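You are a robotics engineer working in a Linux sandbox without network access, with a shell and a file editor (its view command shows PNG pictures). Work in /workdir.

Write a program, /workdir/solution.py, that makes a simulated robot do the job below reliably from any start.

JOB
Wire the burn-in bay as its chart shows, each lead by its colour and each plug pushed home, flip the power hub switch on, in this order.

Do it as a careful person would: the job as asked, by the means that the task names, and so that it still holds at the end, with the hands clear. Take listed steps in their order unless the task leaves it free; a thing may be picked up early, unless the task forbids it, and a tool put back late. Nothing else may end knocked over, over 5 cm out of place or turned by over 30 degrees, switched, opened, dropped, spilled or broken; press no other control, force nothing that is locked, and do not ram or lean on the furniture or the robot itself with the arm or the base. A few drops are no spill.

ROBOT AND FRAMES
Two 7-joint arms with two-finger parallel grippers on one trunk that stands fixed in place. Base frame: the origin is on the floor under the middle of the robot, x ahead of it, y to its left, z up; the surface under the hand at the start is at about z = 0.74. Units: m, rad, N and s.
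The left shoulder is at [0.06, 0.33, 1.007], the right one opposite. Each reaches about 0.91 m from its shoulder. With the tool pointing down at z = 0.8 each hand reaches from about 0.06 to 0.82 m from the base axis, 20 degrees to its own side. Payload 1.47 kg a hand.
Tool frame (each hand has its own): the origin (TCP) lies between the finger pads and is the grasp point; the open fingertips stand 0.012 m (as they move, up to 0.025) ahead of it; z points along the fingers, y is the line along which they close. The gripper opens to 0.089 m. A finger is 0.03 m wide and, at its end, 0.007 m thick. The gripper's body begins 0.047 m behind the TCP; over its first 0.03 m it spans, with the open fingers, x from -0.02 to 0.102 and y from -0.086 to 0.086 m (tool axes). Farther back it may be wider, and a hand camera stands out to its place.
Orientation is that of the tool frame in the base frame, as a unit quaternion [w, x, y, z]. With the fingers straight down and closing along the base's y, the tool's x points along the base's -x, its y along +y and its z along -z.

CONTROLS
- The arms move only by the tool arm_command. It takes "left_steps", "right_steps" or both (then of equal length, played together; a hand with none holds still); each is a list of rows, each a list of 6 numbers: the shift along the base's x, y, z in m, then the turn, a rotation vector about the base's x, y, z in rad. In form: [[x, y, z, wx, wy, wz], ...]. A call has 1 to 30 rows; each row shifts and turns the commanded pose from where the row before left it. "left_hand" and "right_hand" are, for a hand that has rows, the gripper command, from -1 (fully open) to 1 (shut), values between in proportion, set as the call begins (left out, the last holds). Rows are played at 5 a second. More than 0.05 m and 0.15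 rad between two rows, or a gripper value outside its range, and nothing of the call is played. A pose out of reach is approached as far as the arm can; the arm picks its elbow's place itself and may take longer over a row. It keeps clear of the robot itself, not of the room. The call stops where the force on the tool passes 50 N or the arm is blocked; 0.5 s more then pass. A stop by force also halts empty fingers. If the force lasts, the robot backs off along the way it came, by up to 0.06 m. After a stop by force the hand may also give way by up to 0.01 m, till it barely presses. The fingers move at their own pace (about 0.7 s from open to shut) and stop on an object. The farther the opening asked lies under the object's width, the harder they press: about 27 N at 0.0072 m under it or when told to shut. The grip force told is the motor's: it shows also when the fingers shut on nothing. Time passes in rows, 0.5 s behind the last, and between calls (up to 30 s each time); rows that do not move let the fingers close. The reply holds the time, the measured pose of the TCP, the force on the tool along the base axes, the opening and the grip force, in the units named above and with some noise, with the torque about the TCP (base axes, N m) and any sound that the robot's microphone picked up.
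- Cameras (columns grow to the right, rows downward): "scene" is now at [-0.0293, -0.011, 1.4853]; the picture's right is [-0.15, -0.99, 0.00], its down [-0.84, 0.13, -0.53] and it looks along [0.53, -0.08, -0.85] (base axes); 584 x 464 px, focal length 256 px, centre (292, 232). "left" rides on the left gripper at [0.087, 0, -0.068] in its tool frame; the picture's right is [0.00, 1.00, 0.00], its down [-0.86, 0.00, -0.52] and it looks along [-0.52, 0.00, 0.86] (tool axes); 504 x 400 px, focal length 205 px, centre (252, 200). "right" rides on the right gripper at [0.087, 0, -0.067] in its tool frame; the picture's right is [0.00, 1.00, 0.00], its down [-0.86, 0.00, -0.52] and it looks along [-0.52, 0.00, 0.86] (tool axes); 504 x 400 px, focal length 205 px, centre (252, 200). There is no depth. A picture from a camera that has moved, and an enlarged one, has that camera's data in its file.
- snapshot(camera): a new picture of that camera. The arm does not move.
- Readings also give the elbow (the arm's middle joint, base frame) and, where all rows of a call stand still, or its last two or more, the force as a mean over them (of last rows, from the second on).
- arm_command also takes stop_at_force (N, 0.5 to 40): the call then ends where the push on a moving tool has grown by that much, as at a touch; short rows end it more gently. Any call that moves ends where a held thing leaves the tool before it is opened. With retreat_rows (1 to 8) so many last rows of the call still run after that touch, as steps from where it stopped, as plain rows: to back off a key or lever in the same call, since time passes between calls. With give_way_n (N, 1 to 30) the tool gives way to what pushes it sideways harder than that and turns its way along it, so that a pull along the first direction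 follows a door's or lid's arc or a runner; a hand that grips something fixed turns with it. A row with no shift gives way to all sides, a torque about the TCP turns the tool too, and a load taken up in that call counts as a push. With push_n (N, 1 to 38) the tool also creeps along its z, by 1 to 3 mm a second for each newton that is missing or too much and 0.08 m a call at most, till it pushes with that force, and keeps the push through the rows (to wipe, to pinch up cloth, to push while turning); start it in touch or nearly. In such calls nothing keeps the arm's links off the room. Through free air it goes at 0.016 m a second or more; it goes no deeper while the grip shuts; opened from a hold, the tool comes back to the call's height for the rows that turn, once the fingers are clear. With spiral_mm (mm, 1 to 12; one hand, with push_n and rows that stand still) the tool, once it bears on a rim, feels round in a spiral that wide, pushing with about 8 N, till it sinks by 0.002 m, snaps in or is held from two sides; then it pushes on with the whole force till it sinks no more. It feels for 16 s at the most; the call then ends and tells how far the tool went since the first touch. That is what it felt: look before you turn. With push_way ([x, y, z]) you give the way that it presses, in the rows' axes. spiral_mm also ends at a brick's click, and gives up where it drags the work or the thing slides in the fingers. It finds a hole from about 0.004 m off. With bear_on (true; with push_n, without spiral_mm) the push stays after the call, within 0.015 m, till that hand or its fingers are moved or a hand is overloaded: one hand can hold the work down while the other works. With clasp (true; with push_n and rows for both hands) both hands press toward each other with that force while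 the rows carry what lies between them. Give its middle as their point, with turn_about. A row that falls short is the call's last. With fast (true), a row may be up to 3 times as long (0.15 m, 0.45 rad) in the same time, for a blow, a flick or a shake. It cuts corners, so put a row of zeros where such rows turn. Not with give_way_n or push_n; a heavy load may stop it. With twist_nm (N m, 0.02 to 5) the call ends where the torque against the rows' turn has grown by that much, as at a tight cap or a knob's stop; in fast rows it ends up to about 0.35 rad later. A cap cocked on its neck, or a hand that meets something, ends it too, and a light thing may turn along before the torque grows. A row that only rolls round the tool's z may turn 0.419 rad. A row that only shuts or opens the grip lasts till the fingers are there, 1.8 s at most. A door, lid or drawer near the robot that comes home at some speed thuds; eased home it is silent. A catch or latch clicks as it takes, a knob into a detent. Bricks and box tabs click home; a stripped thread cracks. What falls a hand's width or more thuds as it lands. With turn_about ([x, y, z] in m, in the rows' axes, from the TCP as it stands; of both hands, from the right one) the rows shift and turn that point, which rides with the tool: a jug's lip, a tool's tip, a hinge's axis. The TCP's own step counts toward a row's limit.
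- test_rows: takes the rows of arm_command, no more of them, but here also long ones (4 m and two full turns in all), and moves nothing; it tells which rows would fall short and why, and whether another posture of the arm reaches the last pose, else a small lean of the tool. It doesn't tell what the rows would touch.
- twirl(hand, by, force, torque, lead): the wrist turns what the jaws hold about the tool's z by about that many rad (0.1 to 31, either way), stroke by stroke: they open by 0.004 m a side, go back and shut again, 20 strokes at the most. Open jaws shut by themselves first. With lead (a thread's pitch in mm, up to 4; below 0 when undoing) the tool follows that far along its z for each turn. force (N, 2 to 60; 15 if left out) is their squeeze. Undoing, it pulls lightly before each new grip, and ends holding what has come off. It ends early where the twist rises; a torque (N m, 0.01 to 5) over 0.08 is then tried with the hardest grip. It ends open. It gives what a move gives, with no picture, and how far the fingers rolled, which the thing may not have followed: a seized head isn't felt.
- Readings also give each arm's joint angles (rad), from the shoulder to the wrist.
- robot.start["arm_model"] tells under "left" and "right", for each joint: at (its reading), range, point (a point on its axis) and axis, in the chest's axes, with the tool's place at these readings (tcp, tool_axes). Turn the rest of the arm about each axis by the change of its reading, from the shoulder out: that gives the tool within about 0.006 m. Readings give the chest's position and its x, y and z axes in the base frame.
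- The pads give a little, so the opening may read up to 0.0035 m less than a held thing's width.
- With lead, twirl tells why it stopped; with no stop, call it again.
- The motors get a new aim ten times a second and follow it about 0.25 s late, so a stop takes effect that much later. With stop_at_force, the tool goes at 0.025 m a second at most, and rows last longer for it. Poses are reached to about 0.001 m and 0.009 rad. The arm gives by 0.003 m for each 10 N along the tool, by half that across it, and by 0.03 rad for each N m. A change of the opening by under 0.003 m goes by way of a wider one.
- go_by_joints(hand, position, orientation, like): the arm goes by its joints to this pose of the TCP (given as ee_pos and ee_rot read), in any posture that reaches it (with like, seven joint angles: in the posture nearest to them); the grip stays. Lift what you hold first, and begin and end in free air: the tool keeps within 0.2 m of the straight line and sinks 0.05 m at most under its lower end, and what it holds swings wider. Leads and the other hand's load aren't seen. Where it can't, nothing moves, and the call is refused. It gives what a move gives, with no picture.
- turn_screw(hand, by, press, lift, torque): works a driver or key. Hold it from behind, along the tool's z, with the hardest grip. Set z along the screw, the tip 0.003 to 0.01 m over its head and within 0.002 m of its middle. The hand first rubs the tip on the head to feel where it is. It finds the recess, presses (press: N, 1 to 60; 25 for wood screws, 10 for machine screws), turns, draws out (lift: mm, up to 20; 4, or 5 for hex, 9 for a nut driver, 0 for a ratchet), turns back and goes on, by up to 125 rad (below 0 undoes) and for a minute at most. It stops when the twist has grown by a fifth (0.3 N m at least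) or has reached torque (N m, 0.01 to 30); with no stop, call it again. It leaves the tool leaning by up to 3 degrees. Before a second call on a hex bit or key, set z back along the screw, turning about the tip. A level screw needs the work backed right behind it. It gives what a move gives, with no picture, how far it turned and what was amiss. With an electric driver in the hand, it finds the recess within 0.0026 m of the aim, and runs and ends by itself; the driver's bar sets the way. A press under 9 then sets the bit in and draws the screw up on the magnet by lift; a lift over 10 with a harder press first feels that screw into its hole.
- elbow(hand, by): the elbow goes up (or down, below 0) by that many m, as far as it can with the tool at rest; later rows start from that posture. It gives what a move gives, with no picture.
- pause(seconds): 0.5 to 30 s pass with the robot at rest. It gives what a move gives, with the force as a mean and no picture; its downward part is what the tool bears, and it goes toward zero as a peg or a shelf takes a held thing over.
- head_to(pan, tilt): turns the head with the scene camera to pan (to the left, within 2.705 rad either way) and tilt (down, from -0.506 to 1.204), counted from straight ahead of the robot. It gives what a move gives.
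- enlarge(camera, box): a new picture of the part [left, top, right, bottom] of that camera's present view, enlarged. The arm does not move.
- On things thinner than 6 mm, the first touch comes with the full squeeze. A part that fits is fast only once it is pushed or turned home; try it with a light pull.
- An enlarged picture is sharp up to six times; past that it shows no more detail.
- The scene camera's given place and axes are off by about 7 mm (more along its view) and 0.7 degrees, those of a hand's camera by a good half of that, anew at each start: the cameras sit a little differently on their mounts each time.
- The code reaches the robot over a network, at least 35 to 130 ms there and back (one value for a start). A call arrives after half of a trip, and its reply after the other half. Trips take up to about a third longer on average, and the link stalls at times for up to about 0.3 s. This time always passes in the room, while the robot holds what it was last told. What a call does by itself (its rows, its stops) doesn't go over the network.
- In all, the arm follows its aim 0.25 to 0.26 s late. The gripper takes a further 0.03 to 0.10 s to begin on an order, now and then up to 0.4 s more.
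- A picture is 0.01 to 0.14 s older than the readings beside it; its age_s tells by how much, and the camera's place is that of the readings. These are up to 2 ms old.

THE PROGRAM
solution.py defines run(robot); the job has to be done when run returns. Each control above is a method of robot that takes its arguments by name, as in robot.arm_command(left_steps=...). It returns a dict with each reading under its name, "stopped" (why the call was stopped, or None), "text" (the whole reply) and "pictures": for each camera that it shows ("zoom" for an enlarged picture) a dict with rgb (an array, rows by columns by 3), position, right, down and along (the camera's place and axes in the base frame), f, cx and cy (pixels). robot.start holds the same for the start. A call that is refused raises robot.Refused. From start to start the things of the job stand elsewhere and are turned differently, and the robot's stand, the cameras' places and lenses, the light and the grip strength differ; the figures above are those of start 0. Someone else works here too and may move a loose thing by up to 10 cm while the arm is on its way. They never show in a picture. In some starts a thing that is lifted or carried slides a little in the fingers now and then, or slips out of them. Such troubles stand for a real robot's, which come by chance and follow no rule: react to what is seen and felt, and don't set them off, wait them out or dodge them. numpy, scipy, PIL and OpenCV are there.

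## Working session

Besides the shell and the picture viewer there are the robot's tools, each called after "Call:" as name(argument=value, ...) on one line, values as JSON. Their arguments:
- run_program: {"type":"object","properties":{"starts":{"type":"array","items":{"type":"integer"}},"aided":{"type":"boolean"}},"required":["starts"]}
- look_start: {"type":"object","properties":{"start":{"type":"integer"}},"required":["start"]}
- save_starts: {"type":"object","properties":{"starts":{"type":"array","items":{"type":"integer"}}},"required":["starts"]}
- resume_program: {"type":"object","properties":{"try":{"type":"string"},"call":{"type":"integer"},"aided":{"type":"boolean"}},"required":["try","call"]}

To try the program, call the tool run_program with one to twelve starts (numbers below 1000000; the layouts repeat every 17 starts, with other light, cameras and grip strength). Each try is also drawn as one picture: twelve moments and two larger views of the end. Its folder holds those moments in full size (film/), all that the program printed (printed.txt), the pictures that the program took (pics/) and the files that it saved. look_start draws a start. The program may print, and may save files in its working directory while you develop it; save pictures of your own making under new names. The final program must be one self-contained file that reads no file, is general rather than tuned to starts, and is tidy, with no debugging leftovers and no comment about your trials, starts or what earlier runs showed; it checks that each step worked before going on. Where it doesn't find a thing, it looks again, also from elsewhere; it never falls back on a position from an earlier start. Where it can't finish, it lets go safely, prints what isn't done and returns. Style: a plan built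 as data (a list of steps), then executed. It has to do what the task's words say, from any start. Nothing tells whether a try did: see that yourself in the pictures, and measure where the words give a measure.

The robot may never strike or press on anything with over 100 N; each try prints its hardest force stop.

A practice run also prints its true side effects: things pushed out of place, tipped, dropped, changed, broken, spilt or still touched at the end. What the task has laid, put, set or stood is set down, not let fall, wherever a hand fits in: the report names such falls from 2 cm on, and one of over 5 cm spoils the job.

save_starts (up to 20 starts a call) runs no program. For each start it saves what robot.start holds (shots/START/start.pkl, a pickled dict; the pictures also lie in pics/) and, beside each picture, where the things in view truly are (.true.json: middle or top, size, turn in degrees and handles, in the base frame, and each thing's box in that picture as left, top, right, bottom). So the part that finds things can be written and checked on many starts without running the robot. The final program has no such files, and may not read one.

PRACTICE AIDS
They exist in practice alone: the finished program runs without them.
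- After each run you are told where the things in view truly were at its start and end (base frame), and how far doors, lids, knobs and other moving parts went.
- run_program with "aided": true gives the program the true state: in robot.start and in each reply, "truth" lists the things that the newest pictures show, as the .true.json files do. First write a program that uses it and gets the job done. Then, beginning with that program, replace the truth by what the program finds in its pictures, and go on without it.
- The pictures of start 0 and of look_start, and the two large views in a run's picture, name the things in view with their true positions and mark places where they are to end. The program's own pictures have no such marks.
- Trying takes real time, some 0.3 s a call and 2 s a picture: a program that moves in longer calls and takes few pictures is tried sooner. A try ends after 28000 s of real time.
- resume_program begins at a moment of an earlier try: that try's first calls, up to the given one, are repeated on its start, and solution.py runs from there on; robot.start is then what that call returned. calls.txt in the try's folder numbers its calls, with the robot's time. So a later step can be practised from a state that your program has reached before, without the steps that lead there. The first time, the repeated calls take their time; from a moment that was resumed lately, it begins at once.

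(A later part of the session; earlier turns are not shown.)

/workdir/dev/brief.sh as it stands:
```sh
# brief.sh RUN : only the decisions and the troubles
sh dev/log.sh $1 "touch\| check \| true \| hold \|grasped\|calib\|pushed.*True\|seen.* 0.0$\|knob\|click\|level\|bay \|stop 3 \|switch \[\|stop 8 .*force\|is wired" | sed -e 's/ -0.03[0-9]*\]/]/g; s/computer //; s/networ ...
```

```bash
cd /workdir && sed -n 1,380p dev/src/d_job.py
```

```text
# --------------------------------------------------------------------------------- the job

HEAD_POSES = ((-0.15, 0.95), (0.25, 0.9), (-0.5, 0.9), (0.0, 0.65), (0.7, 0.8), (-0.9, 0.8))
# Views of the sockets for a hand camera: the hand's yaw and forward tilt, the view's heading.
CALIBRATION_VIEWS = ((2.5, 0.2, -0.45), (1.2, 0.45, -0.2), (-1.2, 0.45, 0.2), (-2.5, 0.2, 0.45))
CALIBRATION_SPOT = {"left": 0.2, "right": 0.03}

# Heights over the bench: of the TCP, and of the fingertips as they close.
TRAVEL_HEIGHT, LOOK_HEIGHT, CARRY_HEIGHT, GRIP_HEIGHT = 0.19, 0.12, 0.070, FINGER_REACH + 0.0015
AT_PLUG, AT_CABLE, OVER_CABLE = 0.0015, 0.0005, CABLE + 0.0003
# Near the devices the hand may lean away from them by these angles.
PLUG_LEANS, CABLE_LEANS = np.radians([0, 5, 10]), np.radians([0, 5])
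STAND_OFF = 0.11  # a carried plug is turned and lined up this far from the sockets
SNAG_FORCE = 5.0  # less than it takes to pull a seated plug out
TRIES = 16

LIFTING_LENGTH = 0.15  # a plug on a longer piece of cable is dragged, not lifted

# A hold on a cable: the length and the points from the plug to there, its frame, the arm, and
# whether the plug is to be lifted by it.
Pinch = namedtuple("Pinch", "length points frame arm lifted")


def shifted(frame, forward, left=0.0):
    return frame @ Frame([forward, left, 0], np.eye(3))


@lru_cache(maxsize=None)
def gripper_points(opening):
    """Points on the outside of the fingers and under the gripper's body, in the hand's frame."""
    heights, outward, half_width = FINGER_OUTLINE.T
    fingers = [(share * np.interp(z, heights, half_width), side * (opening / 2 + np.interp(z, heights, outward)), z)
               for z in np.linspace(heights[0], heights[-1], 46) for share in (-1, 0, 1) for side in (-1, 1)]
    return np.r_[fingers, box_corners(np.linspace(-0.03, 0.102, 11), np.linspace(-0.07, 0.07, 11), [0.047])]


def dragged(points, goal):
    """Where the first link of a chain of points ends up when its last point is drawn to a goal."""
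    links, chain = np.linalg.norm(np.diff(points, axis=0), axis=1), points.copy()
    for chain[-1] in np.linspace(points[-1], goal, 8):
        for index in reversed(range(len(links))):
            link = chain[index] - chain[index + 1]
            chain[index] = chain[index + 1] + link * min(1.0, links[index] / (np.linalg.norm(link) + 1e-9))
    return facing(chain[0], chain[0] - chain[1])


class Job:
    """What is known of the bay, and the steps that wire it."""

    def __init__(self, robot):
        self.rig = Rig(robot)
        self.arms = list(self.rig.arms.values())
        self.bay, self.bench, self.sightings, self.wiring = None, (BENCH_GUESS, 0.01), [], {}
        self.head_pose, self.seated, self.setbacks, self.lifts, self.draws = HEAD_POSES[0], {}, [], 0, 0

    @property
    def level(self):
        return self.bay.origin[2] - SOCKET_HEIGHT

    def over(self, place, height):
        return np.array([place[0], place[1], self.level + height])

    def home(self, socket):
        """The frame of a plug that is home in a socket."""
        return self.bay @ Frame(socket_place(socket), np.eye(3))

    def on_bench(self, place):
        x, y, _ = self.bay.into(place)
        return x > BENCH_X[0] and BENCH_Y[0] < y < BENCH_Y[1]

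    def clear_hands(self):
        for arm in self.arms:
            if self.bay:
                arm.rise(self.level + TRAVEL_HEIGHT)
            arm.park()

    def aim_head(self, pose):
        self.rig.call("head_to", pan=pose[0], tilt=pose[1])
        return self.rig.snapshot("scene")

    def hover(self, arm, place, yaw, opening):
        """Brings the upright hand to rest over a place."""
        for other in self.arms:
            if other is not arm:
                other.park()
        arm.rise(self.level + TRAVEL_HEIGHT)
        if not (arm.travel(self.over(place, TRAVEL_HEIGHT), [yaw, 0, 0], [self.over(place, GRIP_HEIGHT)])
                and arm.move(self.over(place, LOOK_HEIGHT), gap=opening, rest=3)):
            raise Trouble("the hand did not get there")

    def survey(self):
        self.clear_hands()
        corners = self.bay.out(box_corners((0.0, -0.38), (0.47, -0.32), [-SOCKET_HEIGHT]))
        return BenchMap(self.rig.close_up("scene", corners), self.bay, self.seated)

    def look_down(self, arm, frame, xs, ys):
        picture = self.rig.close_up(arm.side, frame.out(box_corners(xs, ys, [0])))
        return BenchMap(picture, self.bay, self.seated)

    # ------------------------------------------------------------------ finding one's way

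    def sight(self, picture, bay, depth_range):
        """Adds the sockets that a picture shows to the calibration. False if too few fit."""
        depths = np.arange(-depth_range, depth_range + 0.001, 0.006)
        found = find_sockets(picture, match_socket_row(picture, bay, depths, 0.03, 0.04)[1], 0.003)
        if len(found) < (9 if picture.camera == "scene" else 4):
            return False
        bay, errors, misses = adjust(self.sightings + [(picture, found)], bay, self.rig.errors, self.bench)
        if max(misses) > 0.0012:
            return False
        self.sightings.append((picture, found))
        self.bay, self.rig.errors = bay, errors
        return True

    def find_bay(self):
        self.clear_hands()
        for pose in HEAD_POSES:
            for guess in bay_guesses(self.aim_head(pose)):
                row = self.rig.close_up("scene", guess.out([[0, 0.44, 0], [0, -0.22, 0]]))
                if self.sight(row, guess, 0.0):
                    self.head_pose = pose
                    return
        raise Trouble("no row of sockets is in sight")

    def read_wiring(self):
        poses = [self.head_pose] + list(HEAD_POSES)
        for pose in poses:
            view = self.aim_head(pose)
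            for pixels in blobs(picture_blue(view), 60):
                middle = view.on_level(pixels.mean(0), self.level + 0.18)
                if self.bay.into(middle)[0] > 0.05:
                    around = middle + self.bay.axes[:, 1] * [[0.25], [-0.27]]
                    self.wiring = dict(read_chart(self.rig.close_up("scene", around)) or ())
                    if self.wiring:
                        self.aim_head(self.head_pose)
                        return
        raise Trouble("the chart cannot be read")

    def calibrate(self, side):
        """Finds how a hand's camera sits, from views of the sockets with the hand turned."""
        arm, good = self.rig.arms[side], set()
        arm.move(gap=0.0)
        for (along, distance), view in product(((0.0, 0.23), (-0.06, 0.26), (0.05, 0.21)), CALIBRATION_VIEWS):
            yaw, tilt, look = view
            target = self.bay.out([0, CALIBRATION_SPOT[side] + along, 0])
            ahead = (self.bay.yaw + arm.bearing(target)) / 2
            axes = turn(ahead, -tilt) @ turn(yaw)
            place = target - turn(ahead + look, 0.85)[:, 0] * distance - axes @ self.rig.mounts[side].origin
            place[2] = max(place[2], self.level + 0.15)
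            if view not in good and arm.travel(place, angles_of(axes)) and arm.move(rest=3):
                picture = self.rig.close_up(side, target + self.bay.axes[:, 1] * [[0.15], [-0.15]])
                if self.sight(picture, self.bay, 0.012 if good else 0.036):
                    good.add(view)
        self.clear_hands()
        if len(good) < 3:
            raise Trouble(f"the {side} camera does not see the sockets")

    def feel_bench(self):
        """Touches a bare spot of the bench, which fixes its height and that of the sockets."""
        arm, bench = self.rig.arms["left"], self.survey()
        spots = [shifted(self.bay, x, y) for x, y in product((-0.12, -0.18, -0.24, -0.3), np.arange(0.1, 0.42, 0.03))]
        for spot in sorted(spots, key=lambda spot: bench.area(bench.any, spot, (-0.04, 0.04), (-0.03, 0.03)))[:6]:
            if arm.reaches(spot.origin, spot.yaw):
                self.hover(arm, spot.origin, spot.yaw, 0.012)
                arm.move(self.over(spot.origin, FINGER_REACH + 0.016))
                touched = not arm.move(self.over(spot.origin, FINGER_REACH - 0.006), step=0.001, stop_at_force=3)
                level = arm.hand.origin[2] - FINGER_REACH
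                trace("level", touched, level, self.level, arm.read("wrist_force"))
                arm.rise(self.level + LOOK_HEIGHT)
                if touched and abs(level - self.level) < 0.003:
                    self.bench = (level, 0.0001)
                    self.bay, self.rig.errors, _ = adjust(self.sightings, self.bay, self.rig.errors, self.bench)
                    return
        raise Trouble("the bench is not where the cameras see it")

    # ---------------------------------------------------------------------- choosing a plug

    def fits(self, hand, opening):
        """Whether the hand keeps clear of everything fixed."""
        x, y, z = self.bay.into(hand.out(gripper_points(opening))).T
        solids = [*DEVICES, BOARD, KNOB, SIDE_WALL, *map(seated_solid, self.seated)]
        return not any(np.any((x > xs[0] - 0.002) & (x < xs[1] + 0.002) & (y > ys[0] - 0.002)
                              & (y < ys[1] + 0.002) & (z < zs[1] + 0.001)) for xs, ys, zs in solids)

    def stance(self, grip, opening, height=AT_PLUG, leans=PLUG_LEANS):
        """The most upright frame of the hand that has its fingertips at a grip; None if none fits."""
        for lean in leans:
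            axes = turn(grip.yaw, 0, -np.copysign(lean, np.sin(grip.yaw - self.bay.yaw)))
            tips = self.over(grip.origin, max(height, (opening / 2 + FINGER_THICKNESS) * np.sin(lean)))
            hand = Frame(tips + FINGER_REACH * axes[:, 2], axes)
            if self.fits(hand, opening):
                return hand
        return None

    def can_fetch(self, arm, plug, socket, opening):
        grip = shifted(plug, -GRIP_BACK)
        return (self.on_bench(grip.origin) and arm.reaches(grip.origin, grip.yaw)
                and self.stance(grip, opening) is not None
                and arm.reaches(shifted(self.home(socket), -GRIP_BACK).origin, self.bay.yaw))

    def setbacks_at(self, place):
        return sum(np.linalg.norm((place - other)[:2]) < 0.015 for other in self.setbacks)

    def overhanging(self, bench, colour):
        """For a cable that runs from its socket off the bench: its plug, as if it lay straight on."""
        for socket in self.anchors(colour):
            points = bench.trace(colour, self.home(socket))
            if len(points) > 10 and not self.on_bench(points[-1] + 0.5 * (points[-1] - points[-6])):
                hidden = self.cable_length(colour) - TRACE_STEP * len(points) + BOOT + BODY
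                yield PLUG_SCORE + 0.1, shifted(facing(points[-1], points[-1] - points[-6]), max(hidden, 0.05))

    def find_plugs(self, colour, shape):
        """Surveys the bench with the head camera, else with a hand camera from several places."""
        bench = self.survey()
        posts = [(arm, self.bay.out([x, y, 0])) for x in (-0.16, -0.3)
                 for arm, ys in zip(self.arms, ((0.36, 0.18), (0.0, -0.16))) for y in ys]
        while True:
            plugs = sorted([*bench.plugs(colour, shape), *self.overhanging(bench, colour)], key=lambda found: -found[0])
            plugs = [found for found in plugs if self.setbacks_at(found[1].origin) < 6]
            if plugs or not posts:
                return bench, plugs
            arm, place = posts.pop(0)
            self.clear_hands()
            if arm.travel(self.over(place, TRAVEL_HEIGHT), [arm.bearing(place) + 2.6 * arm.sign, 0, 0]):
                arm.move(gap=MAX_GAP, rest=3)
                bench = BenchMap(self.rig.snapshot(arm.side), self.bay, self.seated)

    def forward_pull(self, plug, socket):
        """How far a plug goes its own way to a socket; that much, its twin is dragged along."""
        return plug.into(self.home(socket).origin)[0]

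    def choose(self, bench, colour, plugs, sockets, shape):
        """The handiest of the likely plugs, the socket for it and the arm."""
        likeliest = [plug for _, plug in plugs[:len(sockets)]]
        wired = set(self.seated.values()) - {colour}
        pinned = [plug for plug in likeliest if bench.crossing(wired, colour, shape, plug, 0.12)]

        def cost(choice):
            (score, plug), socket, arm = choice
            twins = [other for other in likeliest if other is not plug]
            on_left = sum(plug.into(twin.origin)[1] for twin in twins) < 0
            crossed = on_left != (socket.along == max(s.along for s in sockets))
            grip = shifted(plug, -GRIP_BACK)
            return (3.0 * (not self.can_fetch(arm, plug, socket, shape.width + 0.006)) + 1.0 * (plug in pinned)
                    + 3.5 * (plug not in likeliest) - 5 * min(score, 1.1) + self.setbacks_at(plug.origin)
                    + 0.4 * crossed + 12 * len(twins) * (self.forward_pull(plug, socket)
                                                         - min(self.forward_pull(plug, s) for s in sockets))
                    + bench.under_fingers(bench.any, grip, shape.width + 0.008, shape.width + 0.012) / 400
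                    + np.linalg.norm(self.home(socket).origin - arm.shoulder))

        (_, plug), socket, arm = min(product(plugs, sockets, self.arms), key=cost)
        return plug, socket, arm

    def look_closely(self, arm, colour, shape, plug):
        """Measures a plug from over it, following it if it has been moved."""
        for _ in range(3):
            self.hover(arm, plug.out([-GRIP_BACK, 0, 0]), plug.yaw, shape.width + 0.012)
            bench = self.look_down(arm, plug, (-0.11, 0.05), (-0.06, 0.06))
            likely = [seen for score, seen in bench.plugs(colour, shape) if score > 0.95]
            for seen in sorted(likely, key=lambda seen: np.linalg.norm(seen.origin - plug.origin)):
                seen, filled = fit_plug(bench.picture, colour, shape, seen, (0.004, 0.004, 0.0005, 0.15, 0.01))
                if filled > 0.85:
                    break
            else:
                self.setbacks += [plug.origin] * 2
                raise Trouble("no plug lies where one seemed to")
            settled = np.linalg.norm(seen.origin - plug.origin) < 0.02 and abs(wrap(seen.yaw - plug.yaw)) < 0.5
            plug = seen
            if settled or not arm.reaches(plug.origin, plug.yaw):
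                break
        return bench, plug

    def plan_grip(self, bench, shape, plug):
        """The hand's frame and opening for taking a plug, with the least under the fingers; or None."""
        grip, options = shifted(plug, -GRIP_BACK), []
        for opening in shape.width + np.array([0.011, 0.006]):
            landed_on, squeezed = (bench.under_fingers(bench.any, grip, shape.width, gap)
                                   for gap in (opening, shape.width))
            hand = self.stance(grip, opening, OVER_CABLE if landed_on + squeezed > 10 else AT_PLUG)
            if hand and bench.under_fingers(bench.bulk, grip, shape.width, opening) < 30:
                options.append((landed_on - 1000 * opening + 100 * abs(angles_of(hand.axes)[2]), hand, opening))
        return min(options, key=lambda option: option[0])[1:] if options else None

    # ---------------------------------------------------------------------- handling a plug

    def land(self, arm, hand, opening):
        """Comes straight down to a frame of the hand, with the fingers open."""
        angles = angles_of(hand.axes)
        angles[0] = arm.angles[0] + wrap(angles[0] - arm.angles[0])
        arm.move(self.over(hand.origin, LOOK_HEIGHT - 0.03), angles, gap=opening, rest=1)
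        arm.spare_wall([(hand.origin, angles)])
        if arm.move(hand.origin + [0, 0, 0.008], step=0.006, stop_at_force=6):
            arm.move(hand.origin, step=0.002, stop_at_force=5)
        on_cable = self.over(hand.origin, max(hand.origin[2] - self.level, FINGER_REACH + OVER_CABLE))
        if arm.hand.origin[2] > on_cable[2] + 0.001 and not arm.move(on_cable, step=0.001, rest=1, stop_at_force=5):
            raise Trouble("the fingers came down on something")

    def lift_off(self, arm):
        """Takes the open fingers up, and shakes off a cable that hangs on them."""
        for _ in range(3):
            start = arm.place
            if arm.rise(self.level + LOOK_HEIGHT, step=0.01, stop_at_force=SNAG_FORCE - 1):
                return
            arm.move(start, step=0.01, stop_at_force=SNAG_FORCE)
            arm.move(gap=arm.gap + 0.008, rest=3)

    def put_down(self, arm):
        """Lowers whatever the fingers hold onto the bench, and opens them too wide for a bent cable to stick."""
        if not arm.parked and arm.read("finger_force") > 8:
            if arm.gap > 0.001 and arm.place[2] > self.level + GRIP_HEIGHT:
                arm.move(self.over(arm.place, GRIP_HEIGHT), step=0.004, stop_at_force=4)
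            arm.move(gap=arm.gap + 0.008, rest=3)
            arm.shift([0, 0, 0.012], step=0.006, stop_at_force=SNAG_FORCE)
            arm.move(gap=next((gap for gap in (0.05, 0.035, 0.025) if self.fits(arm.hand, gap)), None), rest=4)
        self.lift_off(arm)

    def in_fingers(self, arm, colour, shape, guess, spreads):
        """Measures a plug that lies between the fingers; where it is hard to see, the guess stands."""
        if abs(arm.gap - shape.width) > 0.0017:
            raise Trouble("the plug is not between the fingers")
        picture = self.rig.close_up(arm.side, guess.out(box_corners((-0.04, 0.02), (-0.02, 0.02), [0])))
        fingers = [arm.hand.out(box_corners((-FINGER_WIDTH / 2, FINGER_WIDTH / 2),
                                            (side * (arm.gap / 2 - 0.0007), side * 0.03), (-FINGER_REACH, 0.01)))
                   for side in (-1, 1)]
        seen, filled = fit_plug(picture, colour, shape, guess, spreads, fingers)
        change = guess.inverse() @ seen
        trace("hold", change.origin * 1000, np.degrees(angles_of(change.axes)), filled)
        return seen if filled > 0.75 else guess

    def grasp(self, arm, shape, plug, hand, opening):
        """Closes the fingers on a plug; returns its frame in the hand."""
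        self.land(arm, hand, opening)
        arm.move(gap=0.0, rest=4)
        if arm.gap > shape.width + 0.0017 and arm.place[2] < self.level + FINGER_REACH + CABLE:
            arm.move(gap=opening + 0.006, rest=2)
            arm.move(self.over(arm.place, FINGER_REACH + OVER_CABLE), rest=1)
            arm.move(gap=0.0, rest=4)
        held = Frame(arm.hand.into(plug.origin) * [1, 0, 1], np.eye(3))
        trace("grasped", arm.gap, held.origin * 1000)
        if abs(arm.gap - shape.width) > 0.0017:
            raise Trouble("the fingers do not hold the plug squarely")
        return held

    def carry(self, arm, socket, height):
        """Takes the held plug low over the bench to a place in front of its socket; returns the way back."""
        lifted, square = self.over(arm.place, CARRY_HEIGHT), np.array([self.bay.yaw, 0, 0])
        out = self.bay.out(np.minimum(self.bay.into(lifted), [-STAND_OFF, np.inf, np.inf]))
        ready, home = self.bay.out([[-STAND_OFF, socket.along, height], [-GRIP_BACK, socket.along, height]])
        route = [(lifted, arm.angles), (out, arm.angles), ((out + ready) / 2, (arm.angles + square) / 2),
                 (ready, square)]
        onward = [(home, square), (self.over(home, TRAVEL_HEIGHT), square)]
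        if not arm.follow(route, onward, step=0.01, stop_at_force=SNAG_FORCE):
            raise Trouble("the plug was held back or lost on the way")
        arm.move(rest=2)
        return route[:0:-1]

    def bring_down(self, arm, route):
        """Takes what the fingers hold along a route, at whose end it is going to be put down."""
        place, angles = route[-1]
        onward = [(self.over(place, height), angles) for height in (GRIP_HEIGHT, TRAVEL_HEIGHT)]
        arm.follow(route, onward, step=0.01, stop_at_force=SNAG_FORCE)

    def snaps_in(self, arm, spiral):
        """Pushes the held plug toward the devices, feeling round for its socket."""
        heard = len(self.rig.sounds)
        arm.move(rest=4, push_n=18, push_way=floats(self.bay.axes[:, 0]), spiral_mm=spiral)
        return any("snap" in sound for sound in self.rig.sounds[heard:])

    def insert(self, arm, shape, held, socket):
        """Feels the held plug into its socket and pushes. Whether it snapped in."""
        way = self.bay.axes[:, 0]
        for spiral, pitch in ((4, 0.0), (8, -angles_of(held.axes)[1])):
            angles = [self.bay.yaw, pitch, 0]
            home = self.bay.out([shape.tip, socket.along, 0]) - turn(*angles) @ held.out([shape.tip, 0, 0])
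            if not arm.move(home - way * (shape.tip + 0.006), angles, step=0.01, rest=1, stop_at_force=8):
                arm.shift(-way * 0.003)
            arm.move(home + way * 0.005, step=0.002, stop_at_force=6)
            trace("touch", (arm.hand.origin - home) * 1000, arm.read("elbow"))
```

```bash
cd /workdir && sed -n 381,720p dev/src/d_job.py
```

```text
            snapped = self.snaps_in(arm, spiral)
            trace("pushed", (arm.hand.origin - home) * 1000, snapped)
            if not snapped and (home - arm.hand.origin) @ way < shape.tip / 2:
                arm.move(gap=shape.width + 0.004, rest=3)
                arm.move(gap=0.0, rest=4)
                snapped = self.snaps_in(arm, 2)
                trace("again", (arm.hand.origin - home) * 1000, snapped)
            if snapped:
                return True
            arm.shift(-way * (shape.tip + 0.005), step=0.003)
        return False

    def push_home(self, arm, socket):
        """Takes a square hold on the rear of a plug in its socket, pushes it to the stop and lets go."""
        shape, home = SHAPES[socket.kind], self.home(socket)
        x, y, _ = home.into(arm.place)
        grip = home.out([min(x, -GRIP_BACK) - 0.003, y, GRIP_HEIGHT - shape.height / 2])
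        arm.move(gap=shape.width + 0.009, rest=3)
        arm.move(grip, [home.yaw, 0, 0], step=0.002, stop_at_force=SNAG_FORCE)
        arm.move(gap=0.0, rest=4)
        trace("home", home.into(arm.hand.origin) * 1000, arm.gap)
        arm.shift(0.02 * home.axes[:, 0], step=0.001, stop_at_force=16)
        trace("home", home.into(arm.hand.origin) * 1000, arm.gap)
        arm.move(gap=shape.width + 0.009, rest=3)
        arm.shift(-0.002 * home.axes[:, 0])
        self.lift_off(arm)

    def fetch(self, arm, colour, shape, plug, socket, grip):
        """Picks a plug up and seats it."""
        held = self.grasp(arm, shape, plug, *grip)
        way_back = self.carry(arm, socket, -held.origin[2])
        seen = self.in_fingers(arm, colour, shape, arm.hand @ held, (0.002, 0.0005, 0.002, 0.01, 0.1))
        if not self.insert(arm, shape, arm.hand.inverse() @ seen, socket):
            self.bring_down(arm, way_back)
            raise Trouble("the plug did not snap in")
        self.seated[socket] = colour
        self.push_home(arm, socket)

    # -------------------------------------------------------------- freeing a plug by its cable

    def course(self, bench, colour, plug, ends):
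        """Points along a plug's cable; where that is lost, it is taken up from its other end."""
        count = int(self.cable_length(colour) / TRACE_STEP) - 20
        points = np.r_[[self.over(plug.out([-BODY - BOOT, 0, 0]), CABLE / 2)], bench.trace(colour, plug)[:count]]
        for end in ends:
            rest = bench.trace(colour, end)[20:21 + count - len(points)][::-1] if end is not plug else []
            if len(rest):
                points = np.r_[points, np.linspace(points[-1], rest[0], count + 1 - len(points) - len(rest)), rest]
        return points[1:]

    def pinches(self, bench, colour, plug, ends, least):
        """Places to pinch a plug's cable at least so far from the plug, the best first."""
        points, found = self.course(bench, colour, plug, ends), []
        for index in range(4, len(points) - 3):
            grip, piece = facing(points[index], points[index - 3] - points[index + 3]), points[index - 3:index + 4]
            length = TRACE_STEP * index + BOOT + BODY
            chain = np.r_[[self.over(plug.origin, CABLE / 2)], points[index % 8:index + 1:8]]
            crowding = max(0.0, bench.area(bench.any, grip, (-0.017, 0.017), (-0.017, 0.017)) - 190)
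            doubt = (length + (crowding + bench.under_fingers(bench.any, grip, 0.009, 0.014)) / 500
                     + 0.05 * self.setbacks_at(grip.origin)
                     + 0.2 * (1 - bench.values(bench.masks[colour], piece).mean()))
            if length < least or bench.values(bench.any, piece).mean() < 0.3 or not all(map(self.on_bench, piece)):
                continue
            lifted = not least and length < LIFTING_LENGTH and self.on_bench(plug.out([-BODY, 0, 0]))
            for arm, flip in product(self.arms, (0, np.pi)):
                hold = grip @ Frame(np.zeros(3), turn(flip))
                if arm.reaches(hold.origin, hold.yaw) and self.stance(hold, 0.02, AT_CABLE, CABLE_LEANS):
                    found.append((doubt + 0.01 * abs(arm.wrist(hold.origin, hold.yaw))
                                  + 0.1 * np.linalg.norm(hold.origin - arm.shoulder),
                                  Pinch(length, chain, hold, arm, lifted)))
        return [pinch for _, pinch in sorted(found, key=lambda option: option[0])]

    def laying_place(self, bench, colour, plug, pinch, least):
        """Where to take a pinched cable so that its plug comes to lie in the open, at least so far off."""
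        arm, start, options = pinch.arm, pinch.frame, []
        clutter = cv2.blur(bench.any if pinch.lifted else np.maximum(bench.others(colour), bench.bulk), (51, 51))
        yaw = arm.bearing(start.origin) + arm.wrist(start.origin, start.yaw)
        for x, y, swing in product(np.arange(-0.28, -0.07 if pinch.lifted else -0.15, 0.02),
                                   np.arange(-0.25, 0.42, 0.03),
                                   np.arange(-3, 4) * np.pi / 8 if pinch.lifted else [0.0]):
            goal = Frame(self.over(self.bay.out([x, y, 0]), CABLE / 2), turn(yaw + swing))
            if arm.reaches(goal.origin, goal.yaw) and abs(yaw + swing - arm.bearing(goal.origin)) < np.pi:
                end = goal @ start.inverse() @ plug if pinch.lifted else dragged(pinch.points, goal.origin)
                depth, along, _ = self.bay.into(end.out([-BODY / 2, 0, 0]))
                reach = max([np.hypot(x, y - anchor.along) for anchor in self.anchors(colour)], default=0.0)
                cost = (np.linalg.norm(goal.origin - start.origin) + 0.1 * abs(swing)
                        + 4 * bench.values(clutter, end.out([[-BODY / 2, 0, 0]]))[0]
                        + 5 * max(0.0, least - np.linalg.norm(end.origin - plug.origin))
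                        + 5 * max(0.0, reach + pinch.length - self.cable_length(colour))
                        + 3 * max(0.0, abs(depth + 0.18) - 0.09) + 3 * max(0.0, abs(along - 0.12) - 0.29)
                        + 0.03 * abs(wrap(end.yaw - self.bay.yaw)) + 0.1 * self.setbacks_at(end.origin))
                options.append((cost, goal, end))
        best = [(cost + 0.3 * (not any(self.can_fetch(other, end, socket, 0.05)
                                       for other in self.arms for socket in self.vacancies(colour))), goal)
                for cost, goal, end in sorted(options, key=lambda option: option[0])[:60]
                if self.stance(goal, 0.02, leans=[0.0])]
        return min(best, key=lambda option: option[0])[1] if best else None

    def pinch_cable(self, colour, pinch):
        """Measures the cable from over it and closes the fingers on it."""
        arm, options = pinch.arm, []
        self.setbacks.append(pinch.frame.origin)
        self.hover(arm, pinch.frame.origin, pinch.frame.yaw, 0.016)
        close = self.look_down(arm, pinch.frame, (-0.04, 0.04), (-0.05, 0.05))
        for offset, opening in product(np.arange(-0.012, 0.0121, 0.001), (0.014, 0.022)):
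            grip = shifted(pinch.frame, 0, offset)
            held = close.area(close.masks[colour], grip, (-0.012, 0.012), (-0.003, 0.003))
            hand = self.stance(grip, opening, AT_CABLE, CABLE_LEANS)
            if hand and held > 40:
                options.append((5 * close.under_fingers(close.any, grip, 0.0, opening) - held
                                + 1000 * (opening + abs(offset)), hand, opening))
        if not options:
            raise Trouble("the cable is not where it was")
        self.land(arm, *min(options, key=lambda option: option[0])[1:])
        arm.move(gap=0.0, rest=4)
        trace("pinch", arm.gap, arm.hand.origin, np.degrees(arm.angles[2]), min(o[0] for o in options))
        if not 0.002 < arm.gap < CABLE + 0.0015:
            raise Trouble("the fingers do not hold the cable alone")

    def tow(self, bench, colour, plug, ends, least=0.0):
        """Takes a plug into the open by its cable: lifted clear and laid down trailing, or dragged.

        With a least length, that much of the lead is drawn out from under what lies over it.
        False if the cable offers no hold.
        """
        for pinch in self.pinches(bench, colour, plug, ends, least)[:8]:
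            goal = self.laying_place(bench, colour, plug, pinch, max(least, 0.04))
            if goal:
                break
        else:
            return False
        arm, start = pinch.arm, pinch.frame
        trace("tow", pinch.length, pinch.lifted, self.bay.into(start.origin), np.degrees(start.yaw), arm.side, self.bay.into(goal.origin), np.degrees(goal.yaw))
        self.pinch_cable(colour, pinch)
        lift = 0.9 * pinch.length if pinch.lifted else 0.03
        toward = start.into(plug.origin) * [1, 1, 0] if pinch.lifted else np.zeros(3)
        angles = np.array([arm.angles[0] + wrap(goal.yaw - start.yaw), 0, 0])
        route = [(self.over(arm.place, GRIP_HEIGHT + lift), arm.angles)]
        route += [(self.over(goal.out(ahead * toward), GRIP_HEIGHT + share * lift), angles)
                  for ahead, share in ((0.5, 1.0), (0.15, 0.55))]
        self.bring_down(arm, route + [(self.over(goal.origin, GRIP_HEIGHT + 0.006), angles)])
        return True

    def straddle(self, socket, depth):
        """Comes down with open fingers round the plug in a socket, which is so deep in; returns the arm."""
        shape, home = SHAPES[socket.kind], self.home(socket)
        grip = home.out([min(depth, 0.0) - GRIP_BACK, 0, GRIP_HEIGHT - shape.height / 2])
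        arm = min(self.arms, key=lambda arm: np.linalg.norm(grip - arm.shoulder))
        self.hover(arm, grip, home.yaw, shape.width + 0.022)
        if not arm.move(grip, step=0.004, stop_at_force=4):
            raise Trouble("the fingers came down on something")
        return arm

    def draw_out(self, socket):
        """Unplugs a lead that lies bunched by the devices, and draws it out across the bench."""
        arm, side = self.straddle(socket, 0.0), np.sign(BLUE_BOX["along"] - socket.along)
        arm.move(gap=0.0, rest=4)
        if not arm.shift(-0.025 * self.bay.axes[:, 0], step=0.002, stop_at_force=20):
            raise Trouble("the plug does not come out")
        del self.seated[socket]
        self.setbacks, self.lifts = [], 0
        stops = [self.bay.out([x, socket.along + side * y, 0]) for x, y in ((-STAND_OFF, 0), (-0.2, 0.08), (-0.25, 0.25))]
        self.bring_down(arm, [(self.over(place, CARRY_HEIGHT), np.array([self.bay.yaw + side * yaw, 0, 0]))
                              for place, yaw in zip(stops, (0.5, 1.7, 1.7))])

    # ------------------------------------------------------------------------ wiring a lead

    def cable_length(self, colour):
        first, second = self.wiring[colour]
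        return abs(first.along - second.along) + LEAD_SLACK

    def anchors(self, colour):
        return [socket for socket, seated in self.seated.items() if seated == colour]

    def vacancies(self, colour):
        return [socket for socket in self.wiring[colour] if socket not in self.seated]

    def stranded(self, colour, twin, socket):
        """Whether a plug would stay too near the devices once the other end is in this socket."""
        span = np.linalg.norm(shifted(self.home(socket), -STAND_OFF).origin - twin.origin)
        return span < 0.75 * self.cable_length(colour) and not self.stance(shifted(twin, -GRIP_BACK), 0.024)

    def barriers(self, colour, socket):
        """The wired leads that this lead has to cross over on the way out to a socket of its own."""
        def inside(other, end):
            return min(s.along for s in self.wiring[other]) < end.along < max(s.along for s in self.wiring[other])

        return [other for other in set(self.seated.values()) - {colour}
                if not inside(other, socket) and any(inside(other, end) for end in self.wiring[colour])]

    def plug_in(self, colour, bench, plugs):
        """Seats one more plug of a lead, or else makes one easier to get at."""
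        sockets = self.vacancies(colour)
        shape, loose = SHAPES[sockets[0].kind], [plug for _, plug in plugs[:len(sockets)]]
        ends = loose + [self.home(socket) for socket in self.anchors(colour)]
        plug, socket, arm = self.choose(bench, colour, plugs, sockets, shape)
        setbacks = self.setbacks_at(plug.origin)
        trace(colour, len(plugs), self.bay.into(plug.origin), np.degrees(plug.yaw), socket.name, arm.side, setbacks)
        for twin in loose:
            if twin is not plug and len(sockets) > 1 and self.lifts < 2 and self.stranded(colour, twin, socket):
                self.lifts += 1
                if self.tow(bench, colour, twin, ends):
                    return
        self.setbacks.append(plug.origin)
        if setbacks % 2 or not self.can_fetch(arm, plug, socket, shape.width):
            if not self.tow(bench, colour, plug, ends) and setbacks and self.anchors(colour):
                self.draw_out(*self.anchors(colour))
            return
        close, seen = self.look_closely(arm, colour, shape, plug)
        grip = self.plan_grip(close, shape, seen)
        crossed = max(close.crossing(set(HUES) - {colour}, colour, shape, seen, 0.0),
                      close.crossing(self.barriers(colour, socket), colour, shape, seen, 0.07))
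        trace("seen", seen.origin, np.degrees(seen.yaw), grip and np.array([grip[1], grip[0].origin[2] - self.level, np.degrees(angles_of(grip[0].axes)[2])]), crossed)
        if crossed and self.draws < 2:
            self.draws += 1
            if self.tow(bench, colour, plug, ends, crossed + 0.02):
                return
        if not (grip and arm.reaches(grip[0].origin, grip[0].yaw)):
            raise Trouble("the hand cannot get at the plug")
        self.fetch(arm, colour, shape, seen, socket, grip)

    def attempt(self, what, action, *arguments):
        """Tries an action, and leaves the fingers empty and off the bench whatever comes of it."""
        try:
            action(*arguments)
        except Trouble as trouble:
            print(f"{what}: {trouble}")
        for arm in self.arms:
            self.put_down(arm)

    def wire(self, colour):
        self.setbacks, self.lifts, self.draws = [], 0, 0
        for _ in range(TRIES):
            empty = self.vacancies(colour)
            bench, plugs = self.find_plugs(colour, SHAPES[empty[0].kind]) if empty else (None, [])
            if not plugs:
                return
            self.attempt(f"{colour} lead", self.plug_in, colour, bench, plugs)

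    def plug_at(self, socket):
        """The frame of a socket's plug, counted from its home; None if it is not in the socket."""
        home = self.home(socket)
        picture = self.rig.close_up("scene", home.out(box_corners((-0.05, 0.01), (-0.03, 0.03), [0])))
        seen, filled = fit_plug(picture, self.seated[socket], SHAPES[socket.kind], home,
                                (0.004, 0.002, 0.0002, 0.15, 0.02))
        trace("check", socket.name, home.into(seen.origin) * 1000, np.degrees((home.inverse() @ seen).yaw), filled)
        return home.inverse() @ seen if filled > 0.6 else None

    def press_in(self, socket, loose):
        self.push_home(self.straddle(socket, loose.origin[0]), socket)

    def check_wiring(self):
        """Looks at every plug, and puts right those that are not home."""
        pressed = set()
        for repairs_left in (3, 2, 1, 0):
            self.clear_hands()
            plugs = {socket: self.plug_at(socket) for socket in self.seated}
            self.seated = {socket: self.seated[socket] for socket, plug in plugs.items() if plug}
            loose = [socket for socket in self.seated
                     if max(-plugs[socket].origin[0] / 0.0012, abs(plugs[socket].yaw) / 0.12)
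                     > (1.7 if socket in pressed else 1.0)]
            faulty = [colour for colour, ends in self.wiring.items()
                      if any(socket in loose or socket not in self.seated for socket in ends)]
            if not faulty:
                return
            if repairs_left:
                for socket in loose:
                    self.attempt(socket.name, self.press_in, socket, plugs[socket])
                    pressed.add(socket)
                for colour in faulty:
                    self.wire(colour)
        raise Trouble(f"not every plug is home ({', '.join(faulty)})")

    # --------------------------------------------------------------------------- the switch

    def knob_shift(self):
        """How far the red knob stands from OFF toward ON."""
        knob = Frame(self.bay.out(KNOB_OFF), self.bay.axes)
        picture = self.rig.close_up("scene", knob.out(box_corners((-0.03, 0.03), (-0.05, 0.04), [0])))
        ys = np.arange(-0.035, 0.02, 0.0005)
        red = picture.sample(plane_grid(knob, [0, 1, 0], [1, 0, 0], ys, np.arange(-0.015, 0.015, 0.0005)),
                             Colours(picture).lead("red")).sum(0)
        trace("knob", red.sum(), -red @ ys / red.sum())
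        if red.sum() < 200:
            raise Trouble("the knob is not in sight")
        return -red @ ys / red.sum()

    def switch_on(self):
        arm, shift = self.rig.arms["right"], self.knob_shift()
        for force in (8, 15, 25):
            beside = KNOB_OFF + [0, (KNOB_THICKNESS + FINGER_WIDTH) / 2, FINGER_REACH - 0.004]
            start = self.bay.out(beside + [0, 0.008 - shift, 0])
            self.hover(arm, start, self.bay.yaw - np.pi / 2, 0.0)
            if arm.move(start, step=0.004, stop_at_force=5):
                arm.move(self.bay.out(beside - [0, KNOB_TRAVEL + 0.003, 0]), step=0.002, stop_at_force=force)
                trace("switch", self.bay.into(arm.hand.origin) - beside, self.rig.sounds[-2:], arm.read("wrist_force"))
                arm.shift(self.bay.axes[:, 1] * 0.005)
            self.clear_hands()
            shift = self.knob_shift()
            if shift > KNOB_TRAVEL - 0.003:
                return
        raise Trouble("the knob does not go to ON")


Step = namedtuple("Step", "name action arguments")
PLAN = [
    Step("find the bay", Job.find_bay, ()),
    Step("read the chart", Job.read_wiring, ()),
    *[Step(f"calibrate the {side} camera", Job.calibrate, (side,)) for side in ("right", "left")],
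    Step("feel the bench's height", Job.feel_bench, ()),
    *[Step(f"wire the {colour} lead", Job.wire, (colour,)) for colour in HUES],
    Step("check that every plug is home", Job.check_wiring, ()),
    Step("switch the power hub on", Job.switch_on, ()),
]


def run(robot):
    job = Job(robot)
    for index, step in enumerate(PLAN):
        try:
            step.action(job, *step.arguments)
        except Trouble as trouble:
            print(f"Stopped: {trouble}. Not done: {'; '.join(s.name for s in PLAN[index:])}.")
            break
    else:
        print("The bay is wired and the power hub is on.")
    job.clear_hands()
```

```bash
cd /workdir && cat dev/debug.py; cat dev/build.sh dev/final.sh dev/brief2.sh; grep -n "spare\|travel\|tow\|leant\|STOPPED\|ELBOW" runs/027_start66/trace.txt | cut -c1-260 | head -70
```

```text
import time as _time, builtins as _b
np.set_printoptions(precision=3, suppress=True, linewidth=200)
_T0=_time.time();_N=[0,0.0];_F=open('trace.txt','w')
def trace(*a):
    _b.print(f"[{_N[0]} {_time.time()-_T0:.0f}s]",*[round(float(x),4) if isinstance(x,(float,np.floating)) else x for x in a],file=_F,flush=True)
def print(*a):
    trace('PRINT',*a)
    if 'lead:' not in a[0]: _b.print(*a)
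_call=Rig.call
def _c(self,control,**k):
    r=_call(self,control,**k);_N[0]+=1
    if r.get('stopped') and 'stop_at_force' not in k:
        if 'it sank' not in r['stopped']: trace('STOPPED',control,r['stopped'])
    elif r.get('stopped') and k['stop_at_force'] not in (6,): trace('stop',k['stop_at_force'],r['stopped'][:90])
    for l in r.get('text','').splitlines():
        if ('heard' in l and 'snap' not in l) or 'leant' in l or 'short' in l: trace('TEXT',l[:200])
    if 'right_elbow' in r and r['right_elbow'][1]<-0.345 and _N[0]>2: trace('ELBOW',control,np.array(r['right_elbow']),np.array(r['right_ee_pos']))
    if 'truth' in r and control in('enlarge',) and k['camera']!='scene':
        a=self.arms[k['camera']]
        for o in r['truth']:
            if o['name'].endswith('plug') and np.linalg.norm((np.array(o['centre'])-a.hand.origin)[:2])<0.02:
                tip={'p':.009,'y':.013,'g':.013}.get(o['name'][0],.01);y=np.radians(o['yaw']+90)
                sh=np.array(o['centre'])+heading(y)*(0.038-tip)/2
                trace('  true',o['name'],sh,round(np.degrees(wrap(y))),o['tilt'],'in hand',a.hand.into(sh)*1000)
    return r
Rig.call=_c
_fb=Job.feel_bench
def _f(self):
    _fb(self)
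    trace('bay',np.r_[self.bay.origin,self.bay.yaw]*1000)
    for k,v in self.rig.errors.items(): trace('calib',k,v*1000)
PLAN=[s._replace(action=_f) if s.action is _fb else s for s in PLAN]
cd /workdir && cat dev/src/*.py dev/debug.py > solution.py && python -m py_compile solution.py
# the solution without traces and without the debug module
cd /workdir && cat dev/src/*.py | grep -v '^ *trace(' > solution.py && python -m py_compile solution.py
# brief2.sh RUN : only the steps that did not go straight through
sh dev/brief.sh $1 | grep -v "spare\|pinch 0.00[23]\| home \[\|stop 16 " | awk '{ if ($2 ~ /^(purple|yellow|green|red|orange)$/ && $3 ~ /^[0-9]+$/) { held=$0 } else { if (held!="") print held; held=""; print "   " $0 } }' | cut -c1-130
8:[49 150s] tow 0.21 False [-0.045  0.411 -0.036] 50.8024 left [-0.22   0.41  -0.036] 50.8024
56:[172 408s] tow 0.218 False [-0.03  -0.249 -0.036] 77.084 right [-0.28  -0.07  -0.036] 77.084
57:[172 408s] travel right -0.295 [-1.983 -0.9    1.431  2.05   0.911  1.38  -2.22 ]
60:[181 428s] TEXT the right forearm leant on something, up to 81 N
61:[181 428s] ELBOW arm_command [ 0.093 -0.368  1.296] [ 0.401 -0.346  0.793]
62:[182 431s] TEXT the right forearm leant on something, up to 24 N
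64:[186 436s] TEXT the right forearm leant on something, up to 64 N
65:[186 436s] ELBOW arm_command [ 0.095 -0.368  1.303] [ 0.399 -0.344  0.791]
66:[187 436s] TEXT the right forearm leant on something, up to 26 N
68:[189 437s] TEXT the right forearm leant on something, up to 17 N
69:[189 437s] ELBOW arm_command [ 0.095 -0.369  1.301] [ 0.4   -0.346  0.79 ]
70:[190 438s] TEXT the right forearm leant on something, up to 9 N
72:[192 440s] TEXT the right forearm leant on something, up to 16 N
73:[192 440s] ELBOW arm_command [ 0.1   -0.369  1.299] [ 0.4   -0.346  0.789]
74:[193 440s] TEXT the right forearm leant on something, up to 9 N
75:[195 441s] STOPPED arm_command stopped in row 2 (right hand): the arm was blocked (forearm on something outside); the commanded pose is now the measured one
76:[195 441s] TEXT the right forearm leant on something, up to 74 N
77:[195 441s] ELBOW arm_command [ 0.1   -0.369  1.3  ] [ 0.4   -0.346  0.787]
78:[196 443s] TEXT the right forearm leant on something, up to 24 N
80:[197 445s] tow 0.186 False [-0.125 -0.14  -0.036] 53.7954 right [-0.24  -0.16  -0.036] 53.7954
81:[197 445s] travel right -0.295 [-1.434 -1.109  1.141  2.394  0.955  1.497 -1.705]
89:[226 499s] travel right -0.295 [-1.232 -1.052  1.168  2.365  0.935  1.456 -1.661]
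96:[237 515s] tow 0.138 True [-0.197 -0.139 -0.036] 30.9306 right [-0.22  -0.16  -0.036] 8.4306
97:[237 515s] travel right -0.295 [-0.881 -0.881  0.8    2.649  0.62   1.259 -1.057]
100:[256 557s] travel right -0.295 [-1.384 -0.865  1.2    2.337  0.822  1.317 -1.403]
145:[360 788s] travel right -0.295 [-0.64  -1.187  1.104  2.438  0.976  1.555 -1.771]
157:[386 873s] travel right -0.295 [-0.421 -1.1    0.929  2.624  0.804  1.44  -2.018]
```

```bash
cd /workdir && ls runs/027_start66 | head -30; sed -n 165,205p runs/027_start66/calls.txt | cut -c1-240
```

```text
calls.txt
film
film.png
pics
printed.txt
solution.py
trace.txt
165 333.7 s arm_command
166 335.9 s arm_command
167 337.5 s arm_command
168 338.3 s arm_command
169 341.4 s arm_command
170 342.6 s arm_command
171 344.4 s go_by_joints
172 344.5 s enlarge
173 350.8 s go_by_joints
174 352.6 s arm_command
175 352.7 s enlarge
176 354.2 s arm_command
177 357.1 s arm_command
178 358.7 s arm_command
179 360.5 s arm_command
180 362.3 s arm_command
181 369.6 s arm_command
182 371.6 s arm_command
183 373.2 s arm_command
184 374.4 s arm_command
185 376.4 s arm_command
186 378.2 s arm_command
187 379.3 s arm_command
188 380.9 s arm_command
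189 382.2 s arm_command
190 383.3 s arm_command
191 384.9 s arm_command
192 386.2 s arm_command
193 387.2 s arm_command
194 388.8 s arm_command
195 389.7 s arm_command
196 392.2 s go_by_joints
197 392.3 s enlarge
198 396.1 s go_by_joints
199 397.9 s arm_command
200 398.0 s enlarge
201 399.5 s arm_command
202 402.3 s arm_command
203 403.9 s arm_command
204 405.7 s arm_command
205 407.5 s arm_command
```

```bash
cd /workdir && sed -n 54,66p runs/027_start66/trace.txt | cut -c1-220; cat dev/t_elbow4.py; cat dev/t_room.py; ls dev
```

```text
[166 399s] home [-21.478  -0.853  19.6  ] 0.0152
[172 407s] green 4 [-0.057 -0.055 -0.032] 120.0558 white computer NET right 0
[172 408s] tow 0.218 False [-0.03  -0.249 -0.036] 77.084 right [-0.28  -0.07  -0.036] 77.084
[172 408s] travel right -0.295 [-1.983 -0.9    1.431  2.05   0.911  1.38  -2.22 ]
[179 417s] pinch 0.0031 [ 0.517 -0.429  0.766] 0.0 -76.0275
[181 428s] stop 5.0 stopped in row 15 (right hand): the arm was blocked (forearm on something outside); the co
[181 428s] TEXT the right forearm leant on something, up to 81 N
[181 428s] ELBOW arm_command [ 0.093 -0.368  1.296] [ 0.401 -0.346  0.793]
[182 431s] TEXT the right forearm leant on something, up to 24 N
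[186 436s] stop 4.0 stopped in row 3 (right hand): the arm was blocked (forearm on something outside); the com
[186 436s] TEXT the right forearm leant on something, up to 64 N
[186 436s] ELBOW arm_command [ 0.095 -0.368  1.303] [ 0.399 -0.344  0.791]
[187 436s] TEXT the right forearm leant on something, up to 26 N
exec(open('/workdir/dev/env.py').read())
def trace(*a): LOG.append(a)
class R:
    Refused=KeyError
    def __init__(s): s.start=pickle.load(open('/workdir/shots/14/start.pkl','rb'));s.r=dict(s.start);s.ys=[];s.dev=0
    def put(s,q):
        t,e,_=arm.forward(q);s.r=dict(s.r);s.r['right_joint angles']=q;s.r['right_elbow']=e;s.r['right_ee_pos']=t.origin;s.r['stopped']=None;s.r['text']='';s.ys.append(e[1]);return t.origin
    def go_by_joints(s,hand,position,orientation,like):
        q0=np.array(s.r['right_joint angles']);p=[s.put(q) for q in np.linspace(q0,like,12)]
        if np.linalg.norm(p[0]-p[-1])<0.01: s.dev=max(s.dev,np.linalg.norm(p-p[0],axis=1).max());s.dz=min(s.dz,(p-p[0])[:,2].min())
        return s.r
    def arm_command(s,right_steps,**k):
        q=np.array(s.r['right_joint angles'])
        for row in np.repeat(right_steps,3,0)/3:
            q=q+np.linalg.pinv(arm.forward(q)[2],0.003)@row;s.put(q)
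        return s.r
r=R();rig=Rig(r);arm=rig.arms['right'];r.dz=0;arm.park()
np.set_printoptions(precision=2)
PK=Counter();rng=np.random.default_rng(0);lo=[];hi=[];n=0;devs=[];t0=time.time()
for i in range(120):
    while 1:
        p=np.array([rng.uniform(.22,.58),rng.uniform(-.42,0.1),.767]);yaw=rng.uniform(-2,3.3)
        d=np.linalg.norm((p-arm.shoulder)[:2])
        if arm.reaches(p,yaw):break
    face=max(rng.choice([.545,.595,.645]),p[0]+.05);sy=rng.choice([-.351,-.351,-.218,-.05,0.02])
    r.ys=[];r.dev=r.dz=0;LOG=[]
    if not arm.travel(p+[0,0,.163],[yaw,0,0],[p]): print('NONE',p,yaw);continue
    arm.move(p);A=arm.angles;Z=np.zeros(3);up=p+[0,0,.043];st=np.array([face-.11,sy,.8]);home=np.array([face-.018,sy,.8])
    onward=[(home,Z),(home+[0,0,.13],Z)]
    arm.follow([(up,A),((up+st)/2,A/2),(st,Z)],onward,step=0.01)
    for a in onward: arm.move(*a)
    arm.park();PK[tuple(np.round(arm.read('joint angles')[:3],1))]+=1
    lo.append(min(r.ys));hi.append(max(r.ys));n+=len(LOG);devs.append((r.dev,r.dz))
    if lo[-1]<-.34: print(p[:2],'d %.2f yaw %.1f'%(d,yaw),round(face,3),sy,round(lo[-1],3),np.argmin(r.ys),len(r.ys),[np.round(l[1:],2) for l in LOG])
np.set_printoptions(precision=3)
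print(np.percentile(lo,[0,2,10,50]),np.percentile(hi,[50,90,100]),n,np.percentile(devs,[0,10,50,90,100],axis=0).T,(time.time()-t0)/300,arm.read('joint angles'),arm.read('elbow'))
print(PK)
exec(open('/workdir/dev/env.py').read())
def trace(*a): pass
class R:
    start=pickle.load(open('/workdir/shots/14/start.pkl','rb'))
rig=Rig(R());arm=rig.arms['right']
q,_=arm.best_posture([(np.array(PARK['right']),np.zeros(3))],np.inf);rig.reply=dict(rig.reply);rig.reply['right_joint angles']=q
print(arm.limits,q)
ws=np.array([-2.8,-2.6,-2.4,-2.2,-2.0,-1.5,0,1.5,2.4,2.8])
print(' '*16,ws)
for d in (0.22,0.25,0.28,0.32,0.4,0.55):
  for b in (-0.5,0,0.5,0.9,1.2):
    p=arm.shoulder+d*heading(b);p[2]=0.767
    if p[0]<0.2 or p[1]<-0.5: continue
    row=[]
    for w in ws:
        A=np.array([b+w,0,0]);q,room=arm.best_posture([(p+[0,0,0.163],A),(p,A)],np.inf)
        up=arm.posture(p,A,2,q[1],q[2]) if q is not None else None
        row.append(int(-1000*room))
    print(d,b,p[:2].round(2),row,None if up is None else up[3].round(2))
042_left.png
ba0.py
brief.sh
brief2.sh
build.sh
d_job_009.py
debug.py
env.py
exp1.py
exp2.py
exp3.py
exp4.py
final.sh
g.png
g1.png
g2.png
grid.py
kin.py
lay.py
lib0.py
lib1.py
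log.sh
m0.png
m1.png
m2.png
mkprobe.py
mont.py
p1.py
p2.py
p3.py
p4.py
p5.py
p6.py
pc.py
pic.py
probe_head.py
src
src_010
src_017
src_021
src_023
src_027
surv.py
sv.py
sv2.py
t_cal.py
t_check.py
t_edge.py
t_elbow.py
t_elbow2.py
t_elbow3.py
t_elbow4.py
t_fit.py
t_geo.py
t_guess.py
t_hand.py
t_hand2.py
t_hand3.py
t_hold.py
t_hover.py
t_hsv.py
t_len.py
t_map.py
t_plan.py
t_room.py
t_room2.py
t_see.py
t_tmp.py
x0.npy
```

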